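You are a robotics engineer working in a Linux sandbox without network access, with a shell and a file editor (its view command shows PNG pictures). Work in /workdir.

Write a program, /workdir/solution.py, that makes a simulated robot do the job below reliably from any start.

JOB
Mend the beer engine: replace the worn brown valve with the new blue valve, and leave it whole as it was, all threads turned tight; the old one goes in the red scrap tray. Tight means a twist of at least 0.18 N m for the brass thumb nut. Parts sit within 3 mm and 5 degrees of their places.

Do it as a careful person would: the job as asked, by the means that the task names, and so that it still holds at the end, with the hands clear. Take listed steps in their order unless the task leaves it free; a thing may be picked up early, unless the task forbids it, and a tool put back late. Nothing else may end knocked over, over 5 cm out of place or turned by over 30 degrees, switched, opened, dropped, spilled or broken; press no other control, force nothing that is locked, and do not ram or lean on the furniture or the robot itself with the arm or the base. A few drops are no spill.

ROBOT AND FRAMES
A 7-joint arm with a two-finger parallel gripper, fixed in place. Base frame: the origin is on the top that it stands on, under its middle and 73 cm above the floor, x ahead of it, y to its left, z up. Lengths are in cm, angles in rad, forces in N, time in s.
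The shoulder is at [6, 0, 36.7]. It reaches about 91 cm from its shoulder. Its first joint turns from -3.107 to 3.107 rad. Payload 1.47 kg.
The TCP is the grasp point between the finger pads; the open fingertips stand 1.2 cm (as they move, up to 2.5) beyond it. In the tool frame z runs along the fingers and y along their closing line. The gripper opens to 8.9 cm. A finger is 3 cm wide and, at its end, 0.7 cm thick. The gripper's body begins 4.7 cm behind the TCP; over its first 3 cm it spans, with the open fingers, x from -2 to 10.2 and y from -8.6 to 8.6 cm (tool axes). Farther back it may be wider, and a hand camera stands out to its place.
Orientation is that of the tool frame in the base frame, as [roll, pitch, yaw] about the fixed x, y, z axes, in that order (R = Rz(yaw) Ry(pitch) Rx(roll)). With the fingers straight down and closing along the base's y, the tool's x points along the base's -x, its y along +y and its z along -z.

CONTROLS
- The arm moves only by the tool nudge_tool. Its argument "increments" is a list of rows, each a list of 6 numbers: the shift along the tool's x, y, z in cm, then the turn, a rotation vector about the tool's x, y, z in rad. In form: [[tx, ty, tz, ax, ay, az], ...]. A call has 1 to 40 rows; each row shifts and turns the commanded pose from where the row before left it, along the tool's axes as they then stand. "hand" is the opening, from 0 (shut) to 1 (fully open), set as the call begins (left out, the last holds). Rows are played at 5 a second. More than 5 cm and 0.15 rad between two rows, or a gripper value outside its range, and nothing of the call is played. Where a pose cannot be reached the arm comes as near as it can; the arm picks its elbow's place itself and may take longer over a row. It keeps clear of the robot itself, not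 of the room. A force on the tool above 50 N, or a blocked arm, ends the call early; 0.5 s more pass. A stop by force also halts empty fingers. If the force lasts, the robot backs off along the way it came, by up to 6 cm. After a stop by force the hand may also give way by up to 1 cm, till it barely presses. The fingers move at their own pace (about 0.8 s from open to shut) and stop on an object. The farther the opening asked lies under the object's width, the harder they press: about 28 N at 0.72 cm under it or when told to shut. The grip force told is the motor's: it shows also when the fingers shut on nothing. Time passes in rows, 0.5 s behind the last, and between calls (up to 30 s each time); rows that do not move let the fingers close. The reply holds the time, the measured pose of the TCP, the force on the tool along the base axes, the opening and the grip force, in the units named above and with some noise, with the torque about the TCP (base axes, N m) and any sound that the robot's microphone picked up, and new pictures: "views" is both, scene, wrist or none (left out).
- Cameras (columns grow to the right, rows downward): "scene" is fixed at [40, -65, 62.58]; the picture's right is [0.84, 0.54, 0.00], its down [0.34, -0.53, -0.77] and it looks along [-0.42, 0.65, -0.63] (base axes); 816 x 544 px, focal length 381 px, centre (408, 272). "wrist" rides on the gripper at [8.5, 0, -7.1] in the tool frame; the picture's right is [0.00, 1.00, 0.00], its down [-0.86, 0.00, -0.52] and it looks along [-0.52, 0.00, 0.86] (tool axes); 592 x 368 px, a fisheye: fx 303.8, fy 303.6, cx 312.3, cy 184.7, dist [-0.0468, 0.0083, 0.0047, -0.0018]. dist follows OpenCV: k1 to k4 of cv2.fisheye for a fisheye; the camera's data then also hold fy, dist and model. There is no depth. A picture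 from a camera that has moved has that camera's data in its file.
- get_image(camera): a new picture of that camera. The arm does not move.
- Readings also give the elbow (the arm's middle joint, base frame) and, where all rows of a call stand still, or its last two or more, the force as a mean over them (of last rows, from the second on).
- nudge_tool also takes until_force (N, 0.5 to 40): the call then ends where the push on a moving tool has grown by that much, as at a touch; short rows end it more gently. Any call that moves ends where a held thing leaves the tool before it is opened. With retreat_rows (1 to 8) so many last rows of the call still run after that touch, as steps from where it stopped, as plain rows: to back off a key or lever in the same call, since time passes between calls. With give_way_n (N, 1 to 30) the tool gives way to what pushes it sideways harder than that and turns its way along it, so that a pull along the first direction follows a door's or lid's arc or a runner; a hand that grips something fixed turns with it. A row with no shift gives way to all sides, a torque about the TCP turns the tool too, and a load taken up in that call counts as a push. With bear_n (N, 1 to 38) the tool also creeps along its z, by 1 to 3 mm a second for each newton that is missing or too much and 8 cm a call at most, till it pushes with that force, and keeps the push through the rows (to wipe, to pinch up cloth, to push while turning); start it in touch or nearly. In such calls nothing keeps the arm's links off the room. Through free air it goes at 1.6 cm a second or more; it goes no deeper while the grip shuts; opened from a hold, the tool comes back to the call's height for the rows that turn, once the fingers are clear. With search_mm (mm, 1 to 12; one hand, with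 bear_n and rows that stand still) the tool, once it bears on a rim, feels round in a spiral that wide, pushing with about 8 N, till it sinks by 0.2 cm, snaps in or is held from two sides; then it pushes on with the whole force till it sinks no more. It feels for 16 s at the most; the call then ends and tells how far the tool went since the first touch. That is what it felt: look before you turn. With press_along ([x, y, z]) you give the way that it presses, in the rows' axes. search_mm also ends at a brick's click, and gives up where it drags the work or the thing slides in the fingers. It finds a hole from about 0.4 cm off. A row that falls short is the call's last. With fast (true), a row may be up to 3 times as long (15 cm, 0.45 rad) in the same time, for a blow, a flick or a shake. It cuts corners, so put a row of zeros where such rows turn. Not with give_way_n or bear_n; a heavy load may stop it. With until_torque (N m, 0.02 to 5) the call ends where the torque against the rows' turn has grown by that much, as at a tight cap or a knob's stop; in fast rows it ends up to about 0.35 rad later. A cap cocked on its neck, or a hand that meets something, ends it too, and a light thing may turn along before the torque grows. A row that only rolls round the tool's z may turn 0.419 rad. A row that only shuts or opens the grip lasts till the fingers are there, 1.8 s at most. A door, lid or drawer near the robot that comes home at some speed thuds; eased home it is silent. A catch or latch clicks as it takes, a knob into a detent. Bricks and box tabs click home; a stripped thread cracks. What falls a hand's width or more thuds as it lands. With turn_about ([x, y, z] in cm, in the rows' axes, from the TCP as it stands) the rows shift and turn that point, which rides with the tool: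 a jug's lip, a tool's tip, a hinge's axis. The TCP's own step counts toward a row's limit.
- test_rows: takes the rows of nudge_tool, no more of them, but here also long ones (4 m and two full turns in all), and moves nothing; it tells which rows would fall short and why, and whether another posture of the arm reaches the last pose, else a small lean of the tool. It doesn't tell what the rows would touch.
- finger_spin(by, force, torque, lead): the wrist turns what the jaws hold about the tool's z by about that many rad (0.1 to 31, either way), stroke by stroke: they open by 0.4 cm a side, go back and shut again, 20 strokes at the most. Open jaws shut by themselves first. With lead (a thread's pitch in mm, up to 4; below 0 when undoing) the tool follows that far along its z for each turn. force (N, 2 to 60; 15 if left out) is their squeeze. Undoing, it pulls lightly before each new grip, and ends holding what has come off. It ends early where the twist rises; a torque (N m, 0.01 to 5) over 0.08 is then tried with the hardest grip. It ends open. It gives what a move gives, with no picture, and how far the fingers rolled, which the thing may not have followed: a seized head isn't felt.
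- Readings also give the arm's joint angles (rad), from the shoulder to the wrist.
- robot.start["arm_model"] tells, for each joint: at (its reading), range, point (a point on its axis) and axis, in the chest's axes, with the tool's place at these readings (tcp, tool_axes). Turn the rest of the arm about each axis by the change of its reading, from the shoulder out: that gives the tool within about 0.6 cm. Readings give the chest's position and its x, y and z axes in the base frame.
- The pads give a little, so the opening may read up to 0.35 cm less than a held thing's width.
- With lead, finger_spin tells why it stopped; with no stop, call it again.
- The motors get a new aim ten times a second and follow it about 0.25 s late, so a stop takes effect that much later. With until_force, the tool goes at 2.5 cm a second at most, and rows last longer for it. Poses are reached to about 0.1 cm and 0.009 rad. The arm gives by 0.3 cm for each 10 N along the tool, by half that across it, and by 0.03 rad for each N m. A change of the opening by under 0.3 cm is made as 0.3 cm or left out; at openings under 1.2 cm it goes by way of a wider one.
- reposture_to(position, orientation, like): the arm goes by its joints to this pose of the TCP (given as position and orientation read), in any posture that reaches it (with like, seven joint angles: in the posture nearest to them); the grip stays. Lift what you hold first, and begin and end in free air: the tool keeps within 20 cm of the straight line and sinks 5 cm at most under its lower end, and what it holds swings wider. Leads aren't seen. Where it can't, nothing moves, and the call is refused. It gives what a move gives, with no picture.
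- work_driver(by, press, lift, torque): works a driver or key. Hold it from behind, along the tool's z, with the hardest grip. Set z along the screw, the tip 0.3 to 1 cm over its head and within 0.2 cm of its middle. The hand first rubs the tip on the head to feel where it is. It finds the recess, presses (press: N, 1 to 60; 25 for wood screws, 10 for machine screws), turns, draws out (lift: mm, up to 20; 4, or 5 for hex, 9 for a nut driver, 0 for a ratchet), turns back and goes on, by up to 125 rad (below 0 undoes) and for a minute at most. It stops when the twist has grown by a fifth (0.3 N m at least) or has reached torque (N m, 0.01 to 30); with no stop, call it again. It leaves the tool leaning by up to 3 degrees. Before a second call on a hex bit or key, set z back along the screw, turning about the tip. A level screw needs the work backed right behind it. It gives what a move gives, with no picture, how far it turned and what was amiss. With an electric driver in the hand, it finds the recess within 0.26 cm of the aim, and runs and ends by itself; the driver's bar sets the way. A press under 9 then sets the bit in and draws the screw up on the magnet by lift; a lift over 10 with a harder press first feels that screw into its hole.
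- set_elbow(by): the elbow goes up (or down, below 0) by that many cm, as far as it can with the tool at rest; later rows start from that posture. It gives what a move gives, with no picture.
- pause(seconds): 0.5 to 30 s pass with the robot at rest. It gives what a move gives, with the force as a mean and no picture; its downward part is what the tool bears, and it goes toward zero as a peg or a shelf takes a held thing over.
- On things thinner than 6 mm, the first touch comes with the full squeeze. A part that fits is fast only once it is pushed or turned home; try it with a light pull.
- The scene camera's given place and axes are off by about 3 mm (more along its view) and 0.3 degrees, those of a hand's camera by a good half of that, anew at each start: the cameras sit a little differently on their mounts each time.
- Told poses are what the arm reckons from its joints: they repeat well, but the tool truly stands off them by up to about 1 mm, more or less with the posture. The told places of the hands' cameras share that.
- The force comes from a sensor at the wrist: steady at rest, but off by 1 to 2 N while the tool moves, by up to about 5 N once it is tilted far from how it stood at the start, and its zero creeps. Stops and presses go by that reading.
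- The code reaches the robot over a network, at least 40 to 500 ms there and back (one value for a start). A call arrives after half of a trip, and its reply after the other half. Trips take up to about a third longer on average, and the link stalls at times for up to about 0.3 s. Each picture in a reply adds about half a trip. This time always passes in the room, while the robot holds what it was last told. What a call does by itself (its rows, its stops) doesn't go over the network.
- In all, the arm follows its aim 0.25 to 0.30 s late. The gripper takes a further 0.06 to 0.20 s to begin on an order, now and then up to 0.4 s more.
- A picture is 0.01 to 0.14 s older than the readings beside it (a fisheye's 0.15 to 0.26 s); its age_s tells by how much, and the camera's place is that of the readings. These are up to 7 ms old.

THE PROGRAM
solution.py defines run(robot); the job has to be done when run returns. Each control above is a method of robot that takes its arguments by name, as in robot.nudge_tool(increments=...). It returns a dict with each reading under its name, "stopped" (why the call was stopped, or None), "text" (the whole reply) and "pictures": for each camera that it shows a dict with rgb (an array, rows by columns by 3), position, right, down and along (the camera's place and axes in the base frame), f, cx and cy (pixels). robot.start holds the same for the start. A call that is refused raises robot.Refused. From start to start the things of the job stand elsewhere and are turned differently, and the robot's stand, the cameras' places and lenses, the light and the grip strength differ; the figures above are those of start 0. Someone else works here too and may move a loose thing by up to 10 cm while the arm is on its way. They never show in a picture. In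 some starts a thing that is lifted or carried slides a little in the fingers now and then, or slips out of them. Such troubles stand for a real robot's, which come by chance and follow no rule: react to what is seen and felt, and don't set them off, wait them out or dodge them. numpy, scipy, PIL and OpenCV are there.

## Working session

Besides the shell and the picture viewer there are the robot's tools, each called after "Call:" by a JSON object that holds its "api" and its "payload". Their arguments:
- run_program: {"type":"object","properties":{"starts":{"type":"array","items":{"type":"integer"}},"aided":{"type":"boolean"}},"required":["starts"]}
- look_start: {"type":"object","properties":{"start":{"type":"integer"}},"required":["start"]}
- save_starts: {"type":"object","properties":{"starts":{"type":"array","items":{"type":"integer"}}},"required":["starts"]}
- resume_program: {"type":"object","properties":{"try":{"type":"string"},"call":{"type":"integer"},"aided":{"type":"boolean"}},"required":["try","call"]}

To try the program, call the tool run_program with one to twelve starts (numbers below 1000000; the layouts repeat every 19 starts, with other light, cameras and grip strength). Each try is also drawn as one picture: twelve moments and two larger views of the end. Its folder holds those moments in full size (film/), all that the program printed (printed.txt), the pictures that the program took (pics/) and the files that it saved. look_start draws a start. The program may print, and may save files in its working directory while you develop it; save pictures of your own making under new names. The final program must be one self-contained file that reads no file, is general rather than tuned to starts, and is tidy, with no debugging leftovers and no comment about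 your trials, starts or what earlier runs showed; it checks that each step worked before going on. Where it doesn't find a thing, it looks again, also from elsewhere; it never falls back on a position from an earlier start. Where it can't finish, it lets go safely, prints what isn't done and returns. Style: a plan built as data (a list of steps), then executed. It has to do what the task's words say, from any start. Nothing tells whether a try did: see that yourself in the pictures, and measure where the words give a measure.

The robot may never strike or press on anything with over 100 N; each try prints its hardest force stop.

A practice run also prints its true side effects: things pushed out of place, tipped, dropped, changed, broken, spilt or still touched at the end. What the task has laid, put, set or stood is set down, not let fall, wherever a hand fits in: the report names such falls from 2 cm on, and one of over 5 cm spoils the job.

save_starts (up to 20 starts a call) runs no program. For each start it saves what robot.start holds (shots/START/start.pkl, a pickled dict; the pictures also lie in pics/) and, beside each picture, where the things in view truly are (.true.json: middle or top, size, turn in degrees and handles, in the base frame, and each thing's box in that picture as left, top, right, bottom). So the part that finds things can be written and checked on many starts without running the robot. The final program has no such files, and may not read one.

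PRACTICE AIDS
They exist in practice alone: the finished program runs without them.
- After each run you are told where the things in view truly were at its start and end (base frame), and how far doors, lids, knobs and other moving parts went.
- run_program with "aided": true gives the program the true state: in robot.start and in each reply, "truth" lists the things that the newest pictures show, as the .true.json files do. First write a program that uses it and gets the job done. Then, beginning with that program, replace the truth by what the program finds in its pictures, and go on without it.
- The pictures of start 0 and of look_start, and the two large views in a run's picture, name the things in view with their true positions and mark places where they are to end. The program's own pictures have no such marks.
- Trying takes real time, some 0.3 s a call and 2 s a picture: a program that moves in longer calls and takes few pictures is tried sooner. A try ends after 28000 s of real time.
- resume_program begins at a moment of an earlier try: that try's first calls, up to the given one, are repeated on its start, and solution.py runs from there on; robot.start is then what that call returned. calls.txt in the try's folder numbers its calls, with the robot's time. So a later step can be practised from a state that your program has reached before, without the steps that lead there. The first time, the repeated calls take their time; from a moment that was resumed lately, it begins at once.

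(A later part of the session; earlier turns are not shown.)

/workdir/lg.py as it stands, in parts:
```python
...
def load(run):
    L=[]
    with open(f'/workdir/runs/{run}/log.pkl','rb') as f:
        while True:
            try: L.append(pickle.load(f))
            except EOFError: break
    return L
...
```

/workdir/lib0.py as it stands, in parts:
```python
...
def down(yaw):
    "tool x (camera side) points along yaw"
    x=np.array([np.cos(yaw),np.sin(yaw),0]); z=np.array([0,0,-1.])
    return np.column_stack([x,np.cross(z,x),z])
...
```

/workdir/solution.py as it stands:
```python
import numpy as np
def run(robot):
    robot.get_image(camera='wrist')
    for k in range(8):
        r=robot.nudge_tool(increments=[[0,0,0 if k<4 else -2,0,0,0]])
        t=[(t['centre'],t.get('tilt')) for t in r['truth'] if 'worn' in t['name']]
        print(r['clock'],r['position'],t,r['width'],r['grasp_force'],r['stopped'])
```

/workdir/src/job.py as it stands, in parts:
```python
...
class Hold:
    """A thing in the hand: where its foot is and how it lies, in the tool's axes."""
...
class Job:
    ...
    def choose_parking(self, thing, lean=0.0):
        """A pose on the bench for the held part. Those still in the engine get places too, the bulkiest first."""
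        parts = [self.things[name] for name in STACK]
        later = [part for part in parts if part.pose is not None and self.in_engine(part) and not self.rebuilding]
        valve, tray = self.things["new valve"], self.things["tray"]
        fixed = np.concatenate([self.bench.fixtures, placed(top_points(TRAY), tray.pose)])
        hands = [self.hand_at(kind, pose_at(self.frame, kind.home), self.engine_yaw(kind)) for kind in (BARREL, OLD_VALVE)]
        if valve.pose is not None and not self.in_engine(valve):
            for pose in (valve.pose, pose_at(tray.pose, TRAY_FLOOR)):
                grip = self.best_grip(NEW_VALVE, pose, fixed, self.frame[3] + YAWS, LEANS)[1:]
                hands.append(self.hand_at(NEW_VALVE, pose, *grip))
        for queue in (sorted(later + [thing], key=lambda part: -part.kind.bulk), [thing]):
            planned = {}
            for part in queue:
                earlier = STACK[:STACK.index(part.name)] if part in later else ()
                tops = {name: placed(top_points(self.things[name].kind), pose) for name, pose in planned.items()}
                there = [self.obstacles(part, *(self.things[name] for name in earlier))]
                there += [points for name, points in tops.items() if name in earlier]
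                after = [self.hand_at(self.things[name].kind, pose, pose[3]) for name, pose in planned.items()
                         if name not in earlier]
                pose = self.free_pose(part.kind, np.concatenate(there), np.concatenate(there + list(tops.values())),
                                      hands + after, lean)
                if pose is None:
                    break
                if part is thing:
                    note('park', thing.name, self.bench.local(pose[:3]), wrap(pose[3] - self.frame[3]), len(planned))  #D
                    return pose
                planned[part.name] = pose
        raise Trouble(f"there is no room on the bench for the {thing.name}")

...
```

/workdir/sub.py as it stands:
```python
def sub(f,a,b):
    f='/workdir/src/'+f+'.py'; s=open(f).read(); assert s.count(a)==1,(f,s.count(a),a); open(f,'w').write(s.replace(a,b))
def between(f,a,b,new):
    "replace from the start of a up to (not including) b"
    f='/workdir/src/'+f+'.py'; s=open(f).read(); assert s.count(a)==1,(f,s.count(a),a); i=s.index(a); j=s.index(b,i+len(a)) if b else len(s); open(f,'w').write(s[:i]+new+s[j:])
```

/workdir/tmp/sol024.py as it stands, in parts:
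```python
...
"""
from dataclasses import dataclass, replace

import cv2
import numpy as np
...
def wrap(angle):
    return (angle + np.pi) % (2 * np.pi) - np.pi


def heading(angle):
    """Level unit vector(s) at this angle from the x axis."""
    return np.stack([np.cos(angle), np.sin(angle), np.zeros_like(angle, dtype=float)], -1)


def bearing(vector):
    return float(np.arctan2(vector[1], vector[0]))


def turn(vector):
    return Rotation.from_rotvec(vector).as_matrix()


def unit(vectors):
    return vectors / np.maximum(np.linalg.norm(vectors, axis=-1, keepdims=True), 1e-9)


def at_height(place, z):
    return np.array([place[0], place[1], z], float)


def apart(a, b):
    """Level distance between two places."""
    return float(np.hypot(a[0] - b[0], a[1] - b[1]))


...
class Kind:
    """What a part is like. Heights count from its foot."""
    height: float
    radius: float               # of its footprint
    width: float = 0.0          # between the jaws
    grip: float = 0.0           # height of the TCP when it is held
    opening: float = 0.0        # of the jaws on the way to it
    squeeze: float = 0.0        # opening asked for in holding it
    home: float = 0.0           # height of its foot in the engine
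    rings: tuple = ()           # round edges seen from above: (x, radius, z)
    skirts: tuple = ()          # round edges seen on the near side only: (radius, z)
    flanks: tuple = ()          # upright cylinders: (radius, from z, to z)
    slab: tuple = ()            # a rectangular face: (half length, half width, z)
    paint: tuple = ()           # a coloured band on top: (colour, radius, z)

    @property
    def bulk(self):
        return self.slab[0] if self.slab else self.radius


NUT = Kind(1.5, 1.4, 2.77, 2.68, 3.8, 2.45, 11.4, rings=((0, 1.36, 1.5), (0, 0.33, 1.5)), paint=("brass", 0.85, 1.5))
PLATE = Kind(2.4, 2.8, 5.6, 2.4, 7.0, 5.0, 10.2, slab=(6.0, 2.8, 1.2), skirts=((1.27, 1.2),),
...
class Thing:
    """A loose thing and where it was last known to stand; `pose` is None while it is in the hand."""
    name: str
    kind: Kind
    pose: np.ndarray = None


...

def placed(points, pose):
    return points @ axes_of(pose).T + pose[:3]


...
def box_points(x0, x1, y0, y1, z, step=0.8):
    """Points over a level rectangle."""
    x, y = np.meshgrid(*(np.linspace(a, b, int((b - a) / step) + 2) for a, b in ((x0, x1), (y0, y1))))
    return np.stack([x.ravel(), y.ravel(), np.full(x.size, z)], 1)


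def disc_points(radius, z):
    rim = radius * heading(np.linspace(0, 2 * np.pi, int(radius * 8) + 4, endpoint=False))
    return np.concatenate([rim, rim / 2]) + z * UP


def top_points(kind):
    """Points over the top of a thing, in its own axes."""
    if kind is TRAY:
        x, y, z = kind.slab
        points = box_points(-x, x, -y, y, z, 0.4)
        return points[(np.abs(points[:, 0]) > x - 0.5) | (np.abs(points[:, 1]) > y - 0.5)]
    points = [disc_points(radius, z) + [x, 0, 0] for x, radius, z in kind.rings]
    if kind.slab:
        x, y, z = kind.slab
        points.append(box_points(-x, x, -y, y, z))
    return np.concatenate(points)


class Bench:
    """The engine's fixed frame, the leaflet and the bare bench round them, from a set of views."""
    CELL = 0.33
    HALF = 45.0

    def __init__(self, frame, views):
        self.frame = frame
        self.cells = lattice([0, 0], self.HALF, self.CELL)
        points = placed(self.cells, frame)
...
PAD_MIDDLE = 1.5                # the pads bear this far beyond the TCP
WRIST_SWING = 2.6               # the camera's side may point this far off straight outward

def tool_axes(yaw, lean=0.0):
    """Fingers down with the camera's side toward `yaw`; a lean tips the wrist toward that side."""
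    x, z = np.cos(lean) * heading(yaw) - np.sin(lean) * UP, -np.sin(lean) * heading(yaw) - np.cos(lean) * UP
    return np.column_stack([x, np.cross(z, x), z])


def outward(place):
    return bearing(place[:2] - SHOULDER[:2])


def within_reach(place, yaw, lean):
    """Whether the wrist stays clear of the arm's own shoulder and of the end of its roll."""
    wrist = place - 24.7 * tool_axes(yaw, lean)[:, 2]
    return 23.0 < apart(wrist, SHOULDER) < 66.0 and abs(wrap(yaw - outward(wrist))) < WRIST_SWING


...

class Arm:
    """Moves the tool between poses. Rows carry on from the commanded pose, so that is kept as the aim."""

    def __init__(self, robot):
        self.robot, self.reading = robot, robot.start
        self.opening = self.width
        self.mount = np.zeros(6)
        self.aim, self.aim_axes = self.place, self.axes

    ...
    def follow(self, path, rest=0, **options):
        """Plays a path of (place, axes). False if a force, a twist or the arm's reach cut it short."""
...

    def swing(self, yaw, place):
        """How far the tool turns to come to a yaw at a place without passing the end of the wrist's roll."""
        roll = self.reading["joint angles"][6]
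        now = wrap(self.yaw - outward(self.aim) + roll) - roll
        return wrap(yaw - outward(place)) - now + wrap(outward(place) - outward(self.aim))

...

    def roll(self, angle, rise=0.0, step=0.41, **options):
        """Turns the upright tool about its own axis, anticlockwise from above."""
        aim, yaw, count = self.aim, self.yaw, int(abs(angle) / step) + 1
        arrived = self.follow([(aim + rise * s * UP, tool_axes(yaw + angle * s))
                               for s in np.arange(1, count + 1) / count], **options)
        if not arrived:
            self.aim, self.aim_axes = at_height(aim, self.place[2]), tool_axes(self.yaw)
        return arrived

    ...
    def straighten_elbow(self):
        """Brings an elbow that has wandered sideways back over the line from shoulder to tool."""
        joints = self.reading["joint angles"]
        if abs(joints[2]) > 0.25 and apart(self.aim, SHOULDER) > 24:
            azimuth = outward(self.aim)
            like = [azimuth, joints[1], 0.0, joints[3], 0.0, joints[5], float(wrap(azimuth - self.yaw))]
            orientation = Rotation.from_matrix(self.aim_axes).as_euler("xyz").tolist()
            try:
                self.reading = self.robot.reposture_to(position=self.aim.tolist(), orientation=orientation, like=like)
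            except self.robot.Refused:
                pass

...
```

```bash
cd /workdir && sed -n 278,320p src/job.py; cat build.py sub.py rep.py lg.py; ls runs | tail -30
```

```text
            place = self.grip_place(kind, thing.pose, yaw, lean)
            place = place if z is None else at_height(place, z)
            if not (arm.line(at_height(place, arm.aim[2]), axes) and self.sink(place[2]) and arm.settle(place, axes, 0.05)):
                return False
            pose, score = locate(arm.look(), kind, thing.pose, half)
            note('see', thing.name, pose, score, 'moved', (pose - thing.pose)[:2], truth(thing.name, pose))  #D
            if score < (SEEN if z and not self.in_engine(thing) else 0.25):
                return False
            if z or apart(pose, thing.pose) > 0.25:
                thing.pose = pose
                if kind.slab:
                    yaw = pose[3] + np.pi * round((yaw - pose[3]) / np.pi)
                    axes = tool_axes(yaw, lean)
        return arm.settle(self.grip_place(kind, thing.pose, yaw, lean), axes)

    def reach_for(self, thing):
        for _ in range(5):
            if self.close_in(thing, *self.choose_grip(thing)):
                return
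            self.rise(max(self.arm.aim[2], 19.0))
            if not self.in_engine(thing):
                self.seek(thing, thing.pose, 13)
        raise Trouble(f"the fingers cannot get round the {thing.name}")

    def grip(self, thing):
        """Shuts the fingers on a thing that stands between them."""
        arm, kind = self.arm, thing.kind
        arm.jaws(kind.squeeze)
        return abs(arm.width - kind.width) < 0.3 and arm.reading["grasp_force"] > 5

    def register(self, thing):
        """Notes how a thing that has just been gripped lies in the hand."""
        arm = self.arm
        foot = (thing.pose[:3] - arm.place) @ arm.axes
        foot[1] = 0.0
        yaw = bearing(arm.axes[:, 0])
        self.hold = Hold(thing, foot, arm.axes.T @ turn([0, 0, yaw]))
        thing.pose = None
        self.hold.seen = self.foot_seen(0.3)[0]
        note('hold', thing.name, foot, 'seen', self.hold.seen, 'w', arm.width, truth_in_hand(thing.name))  #D

    def take(self, thing):
        for _ in range(3):
import sys,re,base64,zlib,pickle
dev='final' not in sys.argv
parts=['head']+(['dev'] if dev else [])+open('/workdir/src/ORDER').read().split()
s=''.join(open(f'/workdir/src/{p}.py').read() for p in parts)
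if not dev: s=''.join(l for l in s.splitlines(True) if not l.rstrip().endswith('#D'))
if 'resume' in sys.argv:
    raw=open(f'/workdir/runs/{sys.argv[2]}/state_{sys.argv[3]}.bin','rb').read()
    s=s.replace('RESUME = None','RESUME = %r'%base64.b64encode(raw).decode()); print('call',pickle.loads(zlib.decompress(raw))['n'])
s=re.sub(r'\n{4,}','\n\n\n',s)
compile(s,'s','exec'); open('/workdir/solution.py','w').write(s); print(len(s.splitlines()),'lines')
def sub(f,a,b):
    f='/workdir/src/'+f+'.py'; s=open(f).read(); assert s.count(a)==1,(f,s.count(a),a); open(f,'w').write(s.replace(a,b))
def between(f,a,b,new):
    "replace from the start of a up to (not including) b"
    f='/workdir/src/'+f+'.py'; s=open(f).read(); assert s.count(a)==1,(f,s.count(a),a); i=s.index(a); j=s.index(b,i+len(a)) if b else len(s); open(f,'w').write(s[:i]+new+s[j:])
import sys,glob,re
# rep.py RUN pattern
for d in sorted(glob.glob(f'/workdir/runs/{sys.argv[1]}_start*'),key=lambda d:int(d.split('start')[-1])):
    try: L=open(d+'/log.txt').read().splitlines()
    except FileNotFoundError: continue
    out=[l[:int(sys.argv[3]) if len(sys.argv)>3 else 150] for l in L if re.search(sys.argv[2],l)]
    if out: print('--',d.split('start')[-1]); print('\n'.join(out))
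import sys,pickle,numpy as np
def load(run):
    L=[]
    with open(f'/workdir/runs/{run}/log.pkl','rb') as f:
        while True:
            try: L.append(pickle.load(f))
            except EOFError: break
    return L
if __name__=='__main__':
    L=load(sys.argv[1]); a,b=int(sys.argv[2]),int(sys.argv[3]); nm=sys.argv[4] if len(sys.argv)>4 else None
    for d in L:
        if a<=d['n']<=b:
            name,k=d['call']; inc=np.array(k.get('increments',[[0]*6]))
            o={x:(round(y,2) if isinstance(y,float) else y) for x,y in k.items() if x!='increments'}
            print(d['n'],name[:5],len(inc),np.round(inc.sum(0),2).tolist(),o,'->',d.get('clock'),d.get('position'),np.round(d.get('orientation',[0]),3).tolist(),'F',d.get('wrist_force'),d.get('mean force',''),'T',d.get('ft_torque'),'w',d.get('width'),d.get('grasp_force'),(d.get('stopped') or '')[:60])
            if nm=='text': print(d['text'])
            elif nm: print('    ',[(t['centre'],t.get('tilt')) for t in d.get('truth',[]) if nm in t['name']])
018_start4
019_start0
019_start12
019_start4
020_start12
021_start0
021_start1
021_start12
021_start4
021_start7
021_start9
022_start0
022_start12
022_start4
022_start7
023_start4
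024_start0
024_start1
024_start10
024_start13
024_start15
024_start17
024_start18
024_start2
024_start3
024_start5
024_start6
024_start7
025_start3
026_start3
```

```bash
cd /workdir && tail -8 runs/024_start15/log.txt | cut -c1-220; tail -8 runs/024_start17/log.txt | cut -c1-220; python3 rep.py 024 'track' 170 | awk '{ if ($0 ~ /^--/) print; else print }' | grep -E '^--|slid \[[^]]*[ -][0-9]\.[1-9]' | head -40
```

```text
346 566s pushed [5.73 -35.00 2.02 -1.32 0.003 -0.001] [-0.50 0.40 1.40] True T(-0.03 0.00 z2.0 t0 y146.0)
351 570s seated new valve [-0.018 0.07 2.00 0.00 0.00 0.00] 0.91 T(-0.00 -0.08 z2.0 t0 y146.0)
351 570s == 10 fit_barrel barrel
358 581s see barrel [16.22 -26.56 0.00 -3.13 0.00 0.00] 0.72 moved [0.02 -0.005] T(-0.02 -0.04 z0.0 t0 y-180.0)
362 586s see barrel [16.23 -26.56 0.00 -3.13 0.00 0.00] 0.60 moved [0.017 0.001] T(-0.03 -0.04 z0.0 t0 y-180.0)
369 594s hold barrel [0.019 0.00 6.80] seen [0.05 -0.02 6.75] w 5.60 H[0.04 0.006 6.80]t0
370 597s !! stopped in row 7: the held thing left the tool; the commanded pose is now the measured one
370 597s TROUBLE the arm cannot rise
69 135s tug True 0.05 [0.20 -0.30 0.20]
74 144s stroke 8 [0.04 0.12 0.13] [0.50 0.06 0.39] 0.01 [17.41 25.51 14.69] 2.81 T(-0.05 -0.01 z12.0 t0 y-106.0)
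75 147s tug False 0.48 [-0.17 0.19 -0.88]
76 147s hold near nut [-0.016 0.00 2.63] seen [-0.16 0.03 2.73] w 2.81 H[0.04 0.013 2.69]t0
77 148s park near nut [25.20 -11.90 0.00] 0.52 4
79 154s !! heard: thud
79 154s !! stopped in row 17: the held thing left the tool; the commanded pose is now the measured one
79 154s TROUBLE the near nut slipped out of the fingers
-- 0
-- 1
426 605s track piston slid [0.013 -0.001 0.13] 0.72 H[0.008 0.05 10.09]t0
434 614s track piston slid [0.06 -0.06 -0.13] 0.71 H[0.11 -0.06 10.09]t0
-- 2
313 498s track new valve slid [0.06 -0.013 -0.11] 0.73 H[-0.04 0.02 3.55]t1
-- 3
-- 5
229 429s track piston slid [0.009 -0.004 0.10] 0.68 H[0.15 0.05 9.98]t0
336 578s track new valve slid [-0.11 0.003 0.15] 0.78 H[0.10 0.08 3.57]t1
473 776s track top plate slid [0.03 -0.009 0.21] 0.85 H[0.015 0.001 2.61]t0
-- 6
409 582s track piston slid [-0.04 -0.03 0.11] 0.66 H[0.06 0.005 9.95]t0
473 659s track top plate slid [-0.22 0.009 -0.22] 0.70 H[-0.014 0.015 2.15]t0
-- 7
207 377s track piston slid [0.09 0.03 -0.18] 0.64 H[0.10 0.10 9.97]t0
314 517s track new valve slid [-0.07 0.016 0.11] 0.81 H[0.09 -0.004 3.56]t0
619 960s track near nut slid [0.06 -0.04 -0.10] 0.85 H[-0.05 -0.05 2.64]t1
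-- 10
289 439s track old valve slid [0.09 -0.003 -0.17] 0.72 H[-0.008 0.004 3.50]t0
-- 13
148 273s track far nut slid [0.11 -0.003 -0.12] 0.80 H[-0.010 0.03 2.64]t0
-- 15
232 406s track piston slid [0.06 0.004 -0.18] 0.73 H[0.10 0.014 10.11]t0
-- 18
160 328s track far nut slid [0.11 0.010 -0.11] 0.81 H[0.02 0.05 2.62]t0
```

```bash
cd /workdir && cat runs/024_start15/printed.txt | tail -5; ls runs/024_start15 runs/024_start15/film; python3 - <<'E'
import lg
for run in ('024_start15','024_start17'):
    L=lg.load(run); print(run,len(L))
    for d in L[-7:-2]:
        name,k=d['call']; print(d['n'],name,len(k.get('increments',[])),d.get('clock'),d.get('position'),d.get('width'),d.get('grasp_force'),d.get('stopped'))
    print(L[-3]['text'][:900])
E
```

```text
the arm cannot rise ('fit_barrel', 'barrel')
runs/024_start15:
calls.txt
film
film.png
log.pkl
log.txt
pics
printed.txt
solution.py
state_0.bin
state_1.bin
state_10.bin
state_2.bin
state_3.bin
state_4.bin
state_5.bin
state_6.bin
state_7.bin
state_8.bin
state_9.bin

runs/024_start15/film:
00_0s.png
01_27s.png
02_65s.png
03_90s.png
04_117s.png
05_153s.png
06_203s.png
07_253s.png
08_316s.png
09_391s.png
10_513s.png
11_597s.png
024_start15 372
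366 nudge_tool 2 591.2 [16.2, -26.56, 6.78] 7.25 0.0 None
367 nudge_tool 2 592.4 [16.25, -26.53, 6.79] 7.25 0.0 None
368 nudge_tool 1 594.2 [16.25, -26.53, 6.8] 5.6 16.2 None
369 get_image 0 None None None None None
370 nudge_tool 10 596.6 [16.31, -26.57, 16.39] 4.96 0.0 stopped in row 7: the held thing left the tool; the commanded pose is now the measured one
clock: 596.6
position: [16.31, -26.57, 16.39]
orientation: [3.14, -0.002, -3.136]
wrist_force: [-0.6, 0.1, 0.3]
ft_torque: [-0.01, -0.08, 0.0]
width: 4.96
grasp_force: 0.0
joint angles: [-1.555, -0.316, 0.407, 2.883, 0.23, 0.564, 1.775]
elbow: [8.0, 4.6, 66.11]
joints allow a turn about the tool's z of: [1.92, -5.76]
chest position: [-0.01, -0.01, 36.69]
chest axes: [[1.0, 0.0, 0.0], [0.0, 1.0, 0.0], [0.0, 0.0, 1.0]]
stopped in row 7: the held thing left the tool; the commanded pose is now the measured one
024_start17 81
75 nudge_tool 11 147.2 [17.45, 25.5, 15.19] 2.81 17.8 None
76 get_image 0 None None None None None
77 nudge_tool 2 148.4 [17.46, 25.55, 15.95] 2.81 18.2 None
78 nudge_tool 3 150.1 [17.41, 25.48, 19.15] 2.81 17.2 None
79 nudge_tool 17 154.3 [46.99, 38.11, 19.14] 2.41 0.0 stopped in row 17: the held thing left the tool; the commanded pose is now the measured one
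clock: 154.3
position: [46.99, 38.11, 19.14]
orientation: [-3.14, -0.002, 1.304]
wrist_force: [-0.5, 0.0, -0.3]
ft_torque: [-0.01, -0.06, 0.02]
width: 2.41
grasp_force: 0.0
joint angles: [1.164, 0.503, -0.471, 1.833, 0.291, 0.874, -0.75]
elbow: [15.4, 15.79, 60.08]
joints allow a turn about the tool's z of: [4.189, -3.142]
chest position: [-0.0, -0.01, 36.69]
chest axes: [[1.0, 0.0, 0.0], [0.0, 1.0, 0.0], [0.0, 0.0, 1.0]]
heard: thud
stopped in row 17: the held thing left the tool; the commanded pose is now the measured one
```

```bash
cd /workdir && cat t7.py; python3 t7.py 024 2 5 6 13 18 2>&1 | tail -5; ls tmp | head -30
```

```text
import sys,re,numpy as np,cv2
ims=[]
for s in sys.argv[2:]:
    L=open(f'/workdir/runs/{sys.argv[1]}_start{s}/log.txt').read().splitlines()
    im=np.full((200,1500,3),255,np.uint8); x=0; y0=None
    for v in (0.1,0.2,0.3): cv2.line(im,(0,int(190-v*400)),(1500,int(190-v*400)),(200,200,200))
    prev=None;tot=0
    for l in L:
        w=l.split()
        if '== ' in l and 'tighten' in l: x+=10; cv2.line(im,(int(x),0),(int(x),200),(0,0,0)); prev=None; tot=0
        if w[2]=='tight':
            t=float(w[3]); yaw=float(re.search(r'y(-?[\d.]+)\)',l).group(1))
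            if prev is not None: tot+=((prev-yaw+180)%360-180)
            prev=yaw; x+=1.3
            cv2.circle(im,(int(x),int(190-t*400)),1,(255,0,0),-1); cv2.circle(im,(int(x),int(190-tot*1.5)),1,(0,0,255),-1); cv2.circle(im,(int(x),int(60-(float(w[5])-2.7)*300)),0,(0,160,0),-1)
    cv2.putText(im,s,(2,12),0,0.5,(0,0,0)); ims.append(im)
cv2.imwrite('/workdir/tmp/a.png',np.vstack(ims))
a.png
b.png
log.txt
m1.png
m2.png
scene_0.png
scene_12.png
scene_18.png
scene_6.png
sol024.py
wrist_0.png
wrist_18.png
wrist_9.png
```

View /workdir/tmp/a.png

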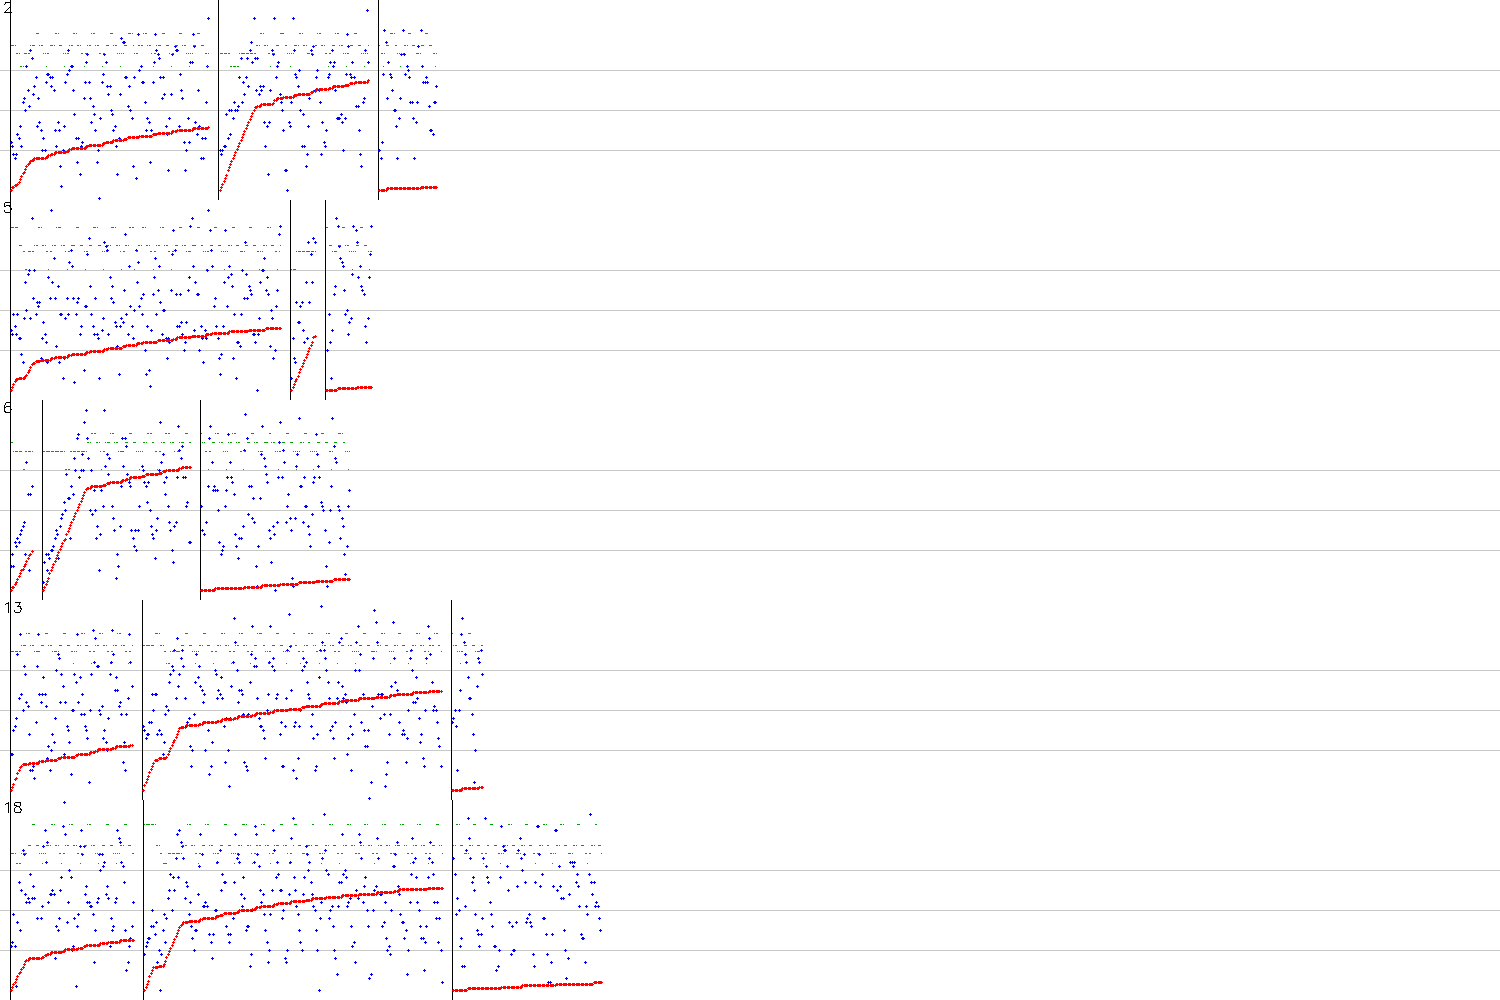

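```bash
cd /workdir && python3 rep.py 024 'heard' 120; for s in 5 6; do sed -n '/== 12/,/== 13/p' runs/024_start$s/log.txt | cut -c1-190 | grep -v ' see '; done; python3 rep.py 024 'pushed|seated new' 150
```

```text
-- 17
79 154s !! heard: thud
440 728s == 12 fit_plate top plate
465 764s hold top plate [-0.04 0.00 2.38] seen [-0.06 -0.02 2.41] w 5.59 H[0.020 0.04 2.38]t0
473 776s track top plate slid [0.03 -0.009 0.21] 0.85 H[0.015 0.001 2.61]t0
482 790s enter top plate [0.00 0.00] [-0.015 -0.04] [30.01 5.61 13.39 0.000 -0.001 -0.011] [-0.40 -0.40 -1.90] False T(-0.01 -0.01 z13.3 t1 y0.0)
489 800s enter top plate [0.00 0.00] [0.000 0.005] [30.01 5.70 11.81 0.000 -0.001 -0.002] [-0.50 -0.20 -1.80] False T(0.09 -0.00 z11.8 t0 y0.0)
491 804s seat [30.01 5.71 10.26 -0.002 -0.001 -0.002] [-0.50 -0.50 -1.80] T(-0.01 -0.01 z10.2 t0 y0.0)
496 809s seated top plate [0.08 0.03 10.20 0.002 0.00 0.00] 0.66 T(0.03 -0.03 z10.2 t0 y0.0)
496 809s == 13 run_on far nut
418 593s == 12 fit_plate top plate
442 621s hold top plate [-0.010 0.00 2.39] seen [-0.015 -0.008 2.38] w 5.61 H[0.07 0.05 2.39]t0
450 632s track top plate slid [0.02 0.007 -0.007] 0.91 H[0.11 -0.04 2.46]t0
459 643s enter top plate [0.00 0.00] [-0.03 -0.06] [28.65 -20.66 13.34 -0.78 -0.001 -0.004] [0.50 -0.40 -1.90] False T(0.05 -0.04 z13.3 t0 y-45.0)
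466 652s enter top plate [0.00 0.00] [-0.07 -0.06] [28.66 -20.73 11.90 -0.78 0.000 -0.002] [0.40 0.00 -1.90] False T(0.04 -0.07 z11.9 t0 y-45.0)
467 653s seat [28.68 -20.74 11.40 -0.78 -0.001 -0.003] [0.30 0.00 -2.00] T(0.12 -0.06 z11.3 t1 y-45.0)
468 653s track top plate slid [0.09 0.04 -0.005] 0.70 H[0.11 -0.04 2.49]t1
469 654s seat [28.66 -20.73 11.05 -0.79 0.007 0.003] [0.20 0.40 -1.90] T(0.14 -0.07 z10.6 t5 y-45.0)
470 654s track top plate slid [0.14 0.002 -0.08] 0.52 H[0.14 -0.05 2.84]t5
472 659s seat [28.81 -20.89 10.04 -0.79 -0.001 -0.004] [0.20 0.30 -2.20] T(-0.11 0.09 z10.2 t0 y-45.0)
473 659s track top plate slid [-0.22 0.009 -0.22] 0.70 H[-0.014 0.015 2.15]t0
478 663s seated top plate [-0.09 0.003 10.20 0.001 0.00 0.00] 0.70 T(0.06 -0.02 z10.2 t0 y-45.0)
478 663s == 13 run_on far nut
-- 1
324 492s pushed [20.74 28.82 1.98 1.02 -0.003 -0.001] [0.00 0.00 0.20] True T(0.06 -0.02 z2.0 t0 y8.0)
329 496s seated new valve [0.014 -0.006 2.00 0.00 0.00 0.00] 0.86 T(0.04 0.01 z2.0 t0 y8.0)
-- 2
323 513s pushed [28.84 -20.79 2.13 -0.55 0.000 0.002] [-0.60 0.30 1.40] True T(-0.04 -0.01 z2.0 t0 y-41.0)
328 518s seated new valve [0.014 -0.012 2.00 0.00 0.00 0.00] 0.92 T(0.04 -0.07 z2.0 t0 y-41.0)
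-- 5
346 598s pushed [29.95 5.70 1.80 0.24 -0.003 -0.001] [-0.40 -0.40 0.00] True T(0.15 -0.00 z2.0 t0 y-84.0)
351 603s seated new valve [0.02 0.004 2.00 0.00 0.00 0.00] 0.89 T(0.08 -0.00 z2.0 t0 y-84.0)
-- 6
330 496s pushed [28.71 -20.73 1.99 -0.54 -0.006 -0.001] [0.50 0.50 1.10] True T(0.09 -0.07 z2.0 t0 y45.0)
335 500s seated new valve [-0.014 -0.02 2.00 0.00 0.00 0.00] 0.90 T(0.09 -0.09 z2.0 t0 y45.0)
-- 7
324 535s pushed [34.99 5.69 2.18 0.24 0.002 -0.006] [1.00 0.30 -8.10] True T(0.01 0.01 z2.3 t1 y109.0)
329 540s seated new valve [-0.23 -0.06 2.00 0.00 0.00 0.00] 0.91 T(0.21 0.07 z2.3 t1 y109.0)
-- 10
329 494s pushed [41.92 -7.51 2.57 -0.55 0.009 0.001] [0.30 0.30 1.40] True T(0.08 -0.09 z2.6 t1 y55.0)
334 497s seated new valve [-0.39 0.24 2.00 0.00 0.00 0.00] 0.83 T(0.46 -0.33 z2.6 t1 y55.0)
-- 13
315 484s pushed [20.73 28.82 1.97 1.02 -0.006 -0.007] [-0.40 -0.50 1.10] True T(-0.03 -0.02 z2.0 t0 y-95.0)
320 488s seated new valve [0.000 0.014 2.00 0.00 0.00 0.00] 0.85 T(-0.01 -0.02 z2.0 t0 y-95.0)
-- 15
346 566s pushed [5.73 -35.00 2.02 -1.32 0.003 -0.001] [-0.50 0.40 1.40] True T(-0.03 0.00 z2.0 t0 y146.0)
351 570s seated new valve [-0.018 0.07 2.00 0.00 0.00 0.00] 0.91 T(-0.00 -0.08 z2.0 t0 y146.0)
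-- 18
343 597s pushed [21.68 -20.73 1.99 -0.55 0.007 0.003] [-0.20 -0.10 -0.60] True T(0.02 -0.07 z2.0 t0 y-17.0)
348 602s seated new valve [-0.004 -0.018 2.00 0.00 0.00 0.00] 0.92 T(0.01 -0.09 z2.0 t0 y-17.0)
```

```bash
cd /workdir && python3 rep.py 024 'enter' 190 | awk '/^--/{print;next}{k=$4" "$5; if($4=="barrel"||$4=="piston")k=$4; c[k]++; if(k!=p){if(p!="")printf "%s:%d  ",p,n; n=0;p=k}; n++}END{print p,n}' ; cat dv.py; cat t6.py
```

```text
-- 1
new valve:1  barrel:1  -- 2
piston:5  new valve:1  barrel:1  piston:1  top plate:2  far nut:1  -- 5
near nut:1  new valve:1  barrel:1  piston:1  top plate:2  far nut:4  -- 6
near nut:1  new valve:1  barrel:1  piston:1  top plate:2  far nut:1  -- 7
near nut:1  new valve:1  barrel:1  piston:1  top plate:2  far nut:1  -- 10
near nut:5  -- 13
new valve:2  barrel:1  piston:1  top plate:2  far nut:1  -- 15
near nut:1  -- 18
new valve:2  barrel:1  piston:3  top plate:2  far nut:1  near nut 1
"dev helpers"
import pickle,glob,json,numpy as np,cv2
def shot(i):
    s=pickle.load(open(f'/workdir/shots/{i}/start.pkl','rb')); T=[]
    for c in ('scene','wrist'):
        t=json.load(open(f'/workdir/shots/{i}/pics/000_{c}.true.json')); T+=t if isinstance(t,list) else t.get('things',t)
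    return s,T
def survey(s):
    L=pickle.load(open(glob.glob(f'/workdir/runs/01[123]_start{s}/log.pkl')[0],'rb'))
    R=[r for r in L if 'wrist' in r['pictures']]
    return R,[t for r in L for t in r['truth']]
def th(T,n): 
    x=[t for t in T if t['name']==n]
    return x[0] if x else None
def grid(ims,cols,out):
    h=max(i.shape[0] for i in ims); w=max(i.shape[1] for i in ims)
    ims=[np.pad(i,((0,h-i.shape[0]),(0,w-i.shape[1]),(0,0))) for i in ims]
    while len(ims)%cols: ims.append(np.zeros_like(ims[0]))
    cv2.imwrite(out,np.vstack([np.hstack(ims[r:r+cols]) for r in range(0,len(ims),cols)]))
def load(*parts):
    g={}
    exec(compile('\n'.join(open(f'/workdir/src/{p}.py').read() for p in parts),'sol','exec'),g); 
    return type('M',(),{k:(staticmethod(v) if callable(v) and not isinstance(v,type) else v) for k,v in g.items() if not k.startswith('__')})
from dv import *
import time,os
os.chdir('/workdir/tmp')
M=load('head','dev','parts','view','fit','bench','arm','job')
np.set_printoptions(precision=2,suppress=True,linewidth=200)
ims=[]
class R0: start=shot(0)[0]
for s in range(19):
    R,T=survey(s); t=th(T,'top plate'); e=M.heading(np.radians(t['yaw']))*4.6; c=np.array(t['centre'])
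    J=M.Job(R0); J.set_frame(c+e,c-e); fr=J.frame
    V=[M.View(r['pictures']['wrist']) for r in R[0:6]]
    J.bench=B=M.Bench(fr,V)
    J.things={name: M.Thing(name, kind, M.pose_at(J.homes.get(name, fr), kind.home, fr[3])) for name, kind in (("near nut", M.NUT), ("far nut", M.NUT), ("top plate", M.PLATE), ("piston", M.PISTON),("barrel", M.BARREL), ("old valve", M.OLD_VALVE))}
    for n,k,tn in (('new valve',M.NEW_VALVE,'blue valve'),('tray',M.TRAY,'red scrap tray')):
        x=th(T,tn); J.things[n]=M.Thing(n,k,M.pose_at(x['centre'],0,np.radians(x['yaw'])))
    t0=time.time(); grips=[]
    for n in ("near nut","far nut","top plate","piston","barrel"):
        x=J.things[n]; x.pose=None; x.pose=J.choose_parking(x); grips.append((x,x.pose[3],0))
    J.things['old valve'].pose=None
    v=J.things['new valve']; y,l=J.choose_grip(v); grips.append((v,y,l)); o=''
    if l: 
        p0=v.pose; v.pose=None; o=B.local(J.choose_parking(v,l)[:3]); v.pose=p0
    print(s,'%.1fs'%(time.time()-t0),'valve yaw %.2f lean %.2f'%(M.wrap(y-fr[3]),l),'gap %.1f'%M.clearance(J.obstacles(v),J.grip_place(v.kind,v.pose,y,l),M.tool_axes(y,l),M.hand_blocks(3.6)),o,end=' | ')
    im=(V[0].colours(M.placed(B.cells,fr))[...,::-1]**0.8*255).astype(np.uint8)
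    im=cv2.resize(np.ascontiguousarray(np.rot90(im)),None,fx=1.9,fy=1.9)
    def px(p): q=B.local(p); return (int((q[0]+45)/.33*1.9),int((45-q[1])/.33*1.9))
    for p in B._leaflet_points()[::3]: cv2.circle(im,px(M.placed(p,fr)),0,(255,0,0),-1)
    for x,y,l in grips:
        for p in M.placed(M.top_points(x.kind),x.pose): cv2.circle(im,px(p),1,(0,255,0),-1)
        cv2.line(im,px(x.pose[:3]),px(x.pose[:3]+6*M.heading(y)),(255,0,255))
    im=im[160:360,120:500].copy(); cv2.putText(im,str(s),(2,12),0,0.45,(0,255,255)); ims.append(im)
grid(ims,4,'/workdir/tmp/a.png')
```

```bash
cd /workdir && cp -r src tmp/src_024
python3 - <<'E'
from sub import *
# ---- parts
sub('parts','''    home: float = 0.0           # height of its foot in the engine
    rings: tuple = ()           # round edges seen from above: (x, radius, z)
    skirts: tuple = ()          # round edges seen on the near side only: (radius, z)
    flanks: tuple = ()          # upright cylinders: (radius, from z, to z)
    slab: tuple = ()            # a rectangular face: (half length, half width, z)
''','''    home: float = 0.0           # height of its foot in the engine
    free: float = 0.0           # height of its foot once it is clear of its seat
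    body: tuple = ()            # the cylinders that it is made of: (radius, from z, to z)
    slab: tuple = ()            # a block that it is made of: (half length, half width, top)
    rings: tuple = ()           # round edges that show when it stands: (x, radius, z)
    skirts: tuple = ()          # those that show on the near side only: (radius, z)
    flanks: tuple = ()          # the cylinders' sides that show: (radius, from z, to z)
''')
between('parts','NUT = Kind(','TRAY_FLOOR','''NUT = Kind(height=1.5, radius=1.4, width=2.77, grip=2.68, opening=3.8, squeeze=2.45, home=11.4, free=13.3,
           body=((1.38, 0, 1.5),), rings=((0, 1.36, 1.5), (0, 0.33, 1.5)), paint=("brass", 0.85, 1.5))
PLATE = Kind(height=2.4, radius=2.8, width=5.6, grip=2.4, opening=7.0, squeeze=5.0, home=10.2, free=15.1,
             body=((1.27, 1.2, 2.4),), slab=(6.0, 2.8, 1.2), skirts=((1.27, 1.2),),
             rings=((0, 1.27, 2.4), (0, 0.67, 2.4), (ROD_X, 0.38, 1.2), (-ROD_X, 0.38, 1.2)))
PISTON = Kind(height=11.5, radius=2.35, width=1.2, grip=10.0, opening=3.2, squeeze=0.0, home=2.9, free=10.9,
              body=((2.35, 0, 2.6), (0.6, 2.6, 11.5)), rings=((0, 0.55, 11.5), (0, 2.35, 2.6)),
              flanks=((0.6, 4.0, 11.2),))
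BARREL = Kind(height=8.0, radius=2.8, width=5.6, grip=6.8, opening=7.2, squeeze=5.0, home=2.2, free=3.7,
              body=((2.8, 0, 8.0),), rings=((0, 2.8, 8.0), (0, 2.4, 8.0)), flanks=((2.8, 1.0, 7.5),))
NEW_VALVE = Kind(height=2.4, radius=1.2, width=2.36, grip=3.5, opening=3.6, squeeze=0.0, home=2.0, free=3.6,
                 body=((1.19, 0, 2.4),), rings=((0, 1.19, 2.4), (0, 0.74, 2.4)), flanks=((1.19, 0.9, 2.3),),
                 paint=("blue", 0.96, 2.4))
OLD_VALVE = replace(NEW_VALVE, paint=("brown", 0.96, 2.4))
VALVES = (OLD_VALVE, NEW_VALVE)
TRAY = Kind(height=2.8, radius=5.0, slab=(6.0, 5.0, 2.8), paint=("red", 3.0, 1.5))
''')
between('parts','    """A loose thing and where',None,'''    """A loose thing. `pose` is None while it is in the hand or lost; `last` is where it was before that."""
    name: str
    kind: Kind
    pose: np.ndarray = None
    last: np.ndarray = None

''')
# ---- fit
sub('fit','''def placed(points, pose):''','''def pose_of(place, axes):
    lean = unit(np.cross(UP, axes[:, 2])) * np.arccos(np.clip(axes[2, 2], -1, 1))
    return np.array([*place, bearing((turn(-lean) @ axes)[:, 0]), *lean[:2]])


def stands(pose):
    return np.hypot(*pose[4:]) < 0.25


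def placed(points, pose):''')
# ---- bench
between('bench','def top_points(kind):','class Bench','''@cache
def shape(kind):
    """Points all over a thing, in its own axes."""
    points = [disc_points(radius, z) for radius, low, high in kind.body
              for z in np.linspace(low, high, int((high - low) / 2) + 2)]
    if kind is TRAY:
        x, y, z = kind.slab
        top = box_points(-x, x, -y, y, z, 0.4)
        points.append(top[(np.abs(top[:, 0]) > x - 0.5) | (np.abs(top[:, 1]) > y - 0.5)])
    elif kind.slab:
        x, y, z = kind.slab
        points += [box_points(-x, x, -y, y, z), box_points(-x, x, -y, y, 0, 6.0)]
    return np.concatenate(points)


''')
sub('head','from dataclasses import dataclass, replace\n','from dataclasses import dataclass, replace\nfrom functools import cache\n')
# ---- arm
sub('arm','''WRIST_SWING = 2.6 ''','''WRIST = 24.7                    # the wrist's middle lies this far behind the TCP
WRIST_SWING = 2.6 ''')
between('arm','def within_reach(','class Arm','''def wrist_at(place, axes):
    return place - WRIST * axes[:, 2]


def within_reach(place, yaw, lean):
    """Whether the wrist stays clear of the arm's own shoulder and of the end of its roll."""
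    wrist = wrist_at(place, tool_axes(yaw, lean))
    return 23.0 < apart(wrist, SHOULDER) < 66.0 and abs(wrap(yaw - outward(wrist))) < WRIST_SWING


def fingertips(opening):
    """How far beyond the TCP the fingers end."""
    return np.interp(opening, [2.8, 5.6, 8.9], [2.53, 2.2, 1.2])


def hand_blocks(opening):
    """The hand as blocks that reach back along the tool: (least x, greatest x, half width, foremost z)."""
    tip, jaw = fingertips(opening), opening / 2
    return [(-1.5, 1.5, jaw + 1.2, tip), (-1.7, 1.7, jaw + 2.9, tip - 2.6), (-2.0, 2.0, 6.0 + 0.3 * opening, -2.3),
            (-2.0, 3.8, 5.3, -4.3), (-5.6, 0.0, 1.9, -8.0), (3.7, 8.5, 1.5, -8.8), (7.0, 10.9, 1.5, -6.4),
            (-5.0, 5.0, 5.0, -12.0)]


def nearby(points, place, axes):
    return points[np.abs(points[:, :2] - place[:2]).max(1) < 15 + 18 * abs(axes[2, 0])]


def clearance(points, place, axes, blocks):
    """The least gap between the points of things and blocks that ride with the tool, coming straight down."""
    points = nearby(points, place, axes)
    if abs(axes[2, 0]) > 0.05:
        points = np.concatenate([points[points[:, 2] > drop] - drop * UP for drop in range(0, 14, 2)])
    x, y, z = ((points - place) @ axes).T[..., None]
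    x0, x1, width, front = np.array(blocks).T
    return float(np.maximum(np.maximum(x0 - x, x - x1), np.maximum(np.abs(y) - width, z - front)).min(initial=5.0))


def headroom(points, place, axes, blocks, gap):
    """The least height of the TCP over a place that leaves a gap between the blocks and the points or the bench."""
    x, y, z = ((nearby(points, place, axes) - at_height(place, 0)) @ axes).T[..., None]
    x0, x1, width, front = np.array(blocks).T
    sin, cos = -axes[2, 0] or 1e-9, -axes[2, 2]
    enters, leaves = np.sort([(x0 - gap - x) / sin, (x1 + gap - x) / sin], axis=0)
    leaves = np.minimum(leaves, (front + gap - z) / cos)
    over_bench = (front * cos + np.maximum(x0 * sin, x1 * sin)).max() + gap
    return float(leaves[(np.abs(y) < width + gap) & (enters < leaves)].max(initial=over_bench))


def path_through(stations, step):
    """Poses along a way through stations, each [reach, azimuth, height, the tool's swing off outward, lean]."""
    path = []
    for start, end in zip(stations, stations[1:]):
        change = end - start
        length = np.linalg.norm([change[0], change[1] * max(start[0], end[0]), change[2]])
        count = int(max(length / step, np.hypot(change[1] + change[3], change[4]) / 0.13)) + 1
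        path += [(SHOULDER + reach * heading(azimuth) + z * UP, tool_axes(azimuth + swing, lean))
                 for reach, azimuth, z, swing, lean in np.linspace(start, end, count + 1)[1:]]
    return path


''')
between('arm','    def swing(self, yaw, place):','    def roll(','''    def station(self, place=None, yaw=0.0, lean=0.0):
        """The aim as a station; or a pose as one that is reached without passing the end of the wrist's roll."""
        azimuth = outward(self.aim)
        if place is None:
            roll = self.reading["joint angles"][6]
            return np.array([apart(self.aim, SHOULDER), azimuth, self.aim[2],
                             wrap(self.yaw - azimuth + roll) - roll, self.lean])
        return np.array([apart(place, SHOULDER), azimuth + wrap(outward(place) - azimuth), place[2],
                         wrap(yaw - outward(place)), lean])

    def swing_to(self, swing):
        """How far the tool has to roll to point this far off outward."""
        return swing - self.station()[3]

    def go_round(self, place, yaw, lean=0.0, **options):
        """Moves round the arm's base to a pose."""
        return self.follow(path_through([self.station(), self.station(place, yaw, lean)], 3.0), **options)

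''')
sub('arm','''        if abs(joints[2]) > 0.25 and apart(self.aim, SHOULDER) > 24:''','''        if abs(joints[2]) > 0.25 and apart(self.aim, SHOULDER) > 24 and abs(self.lean) < 0.35:''')
E
grep -n "swing(" src/job.py
```

```text
398:            arm.roll(arm.swing(outward(arm.aim) - STROKE, arm.aim), rest=2)
407:            arm.roll(arm.swing(outward(arm.aim) + STROKE, arm.aim), lift)
579:        arm.roll(arm.swing(outward(arm.aim) + swing, arm.aim))
585:        angle = arm.swing(outward(arm.aim) - STROKE, arm.aim)
607:            while arm.swing(outward(arm.aim) - STROKE, arm.aim) < 0 and most < TIGHT:
```

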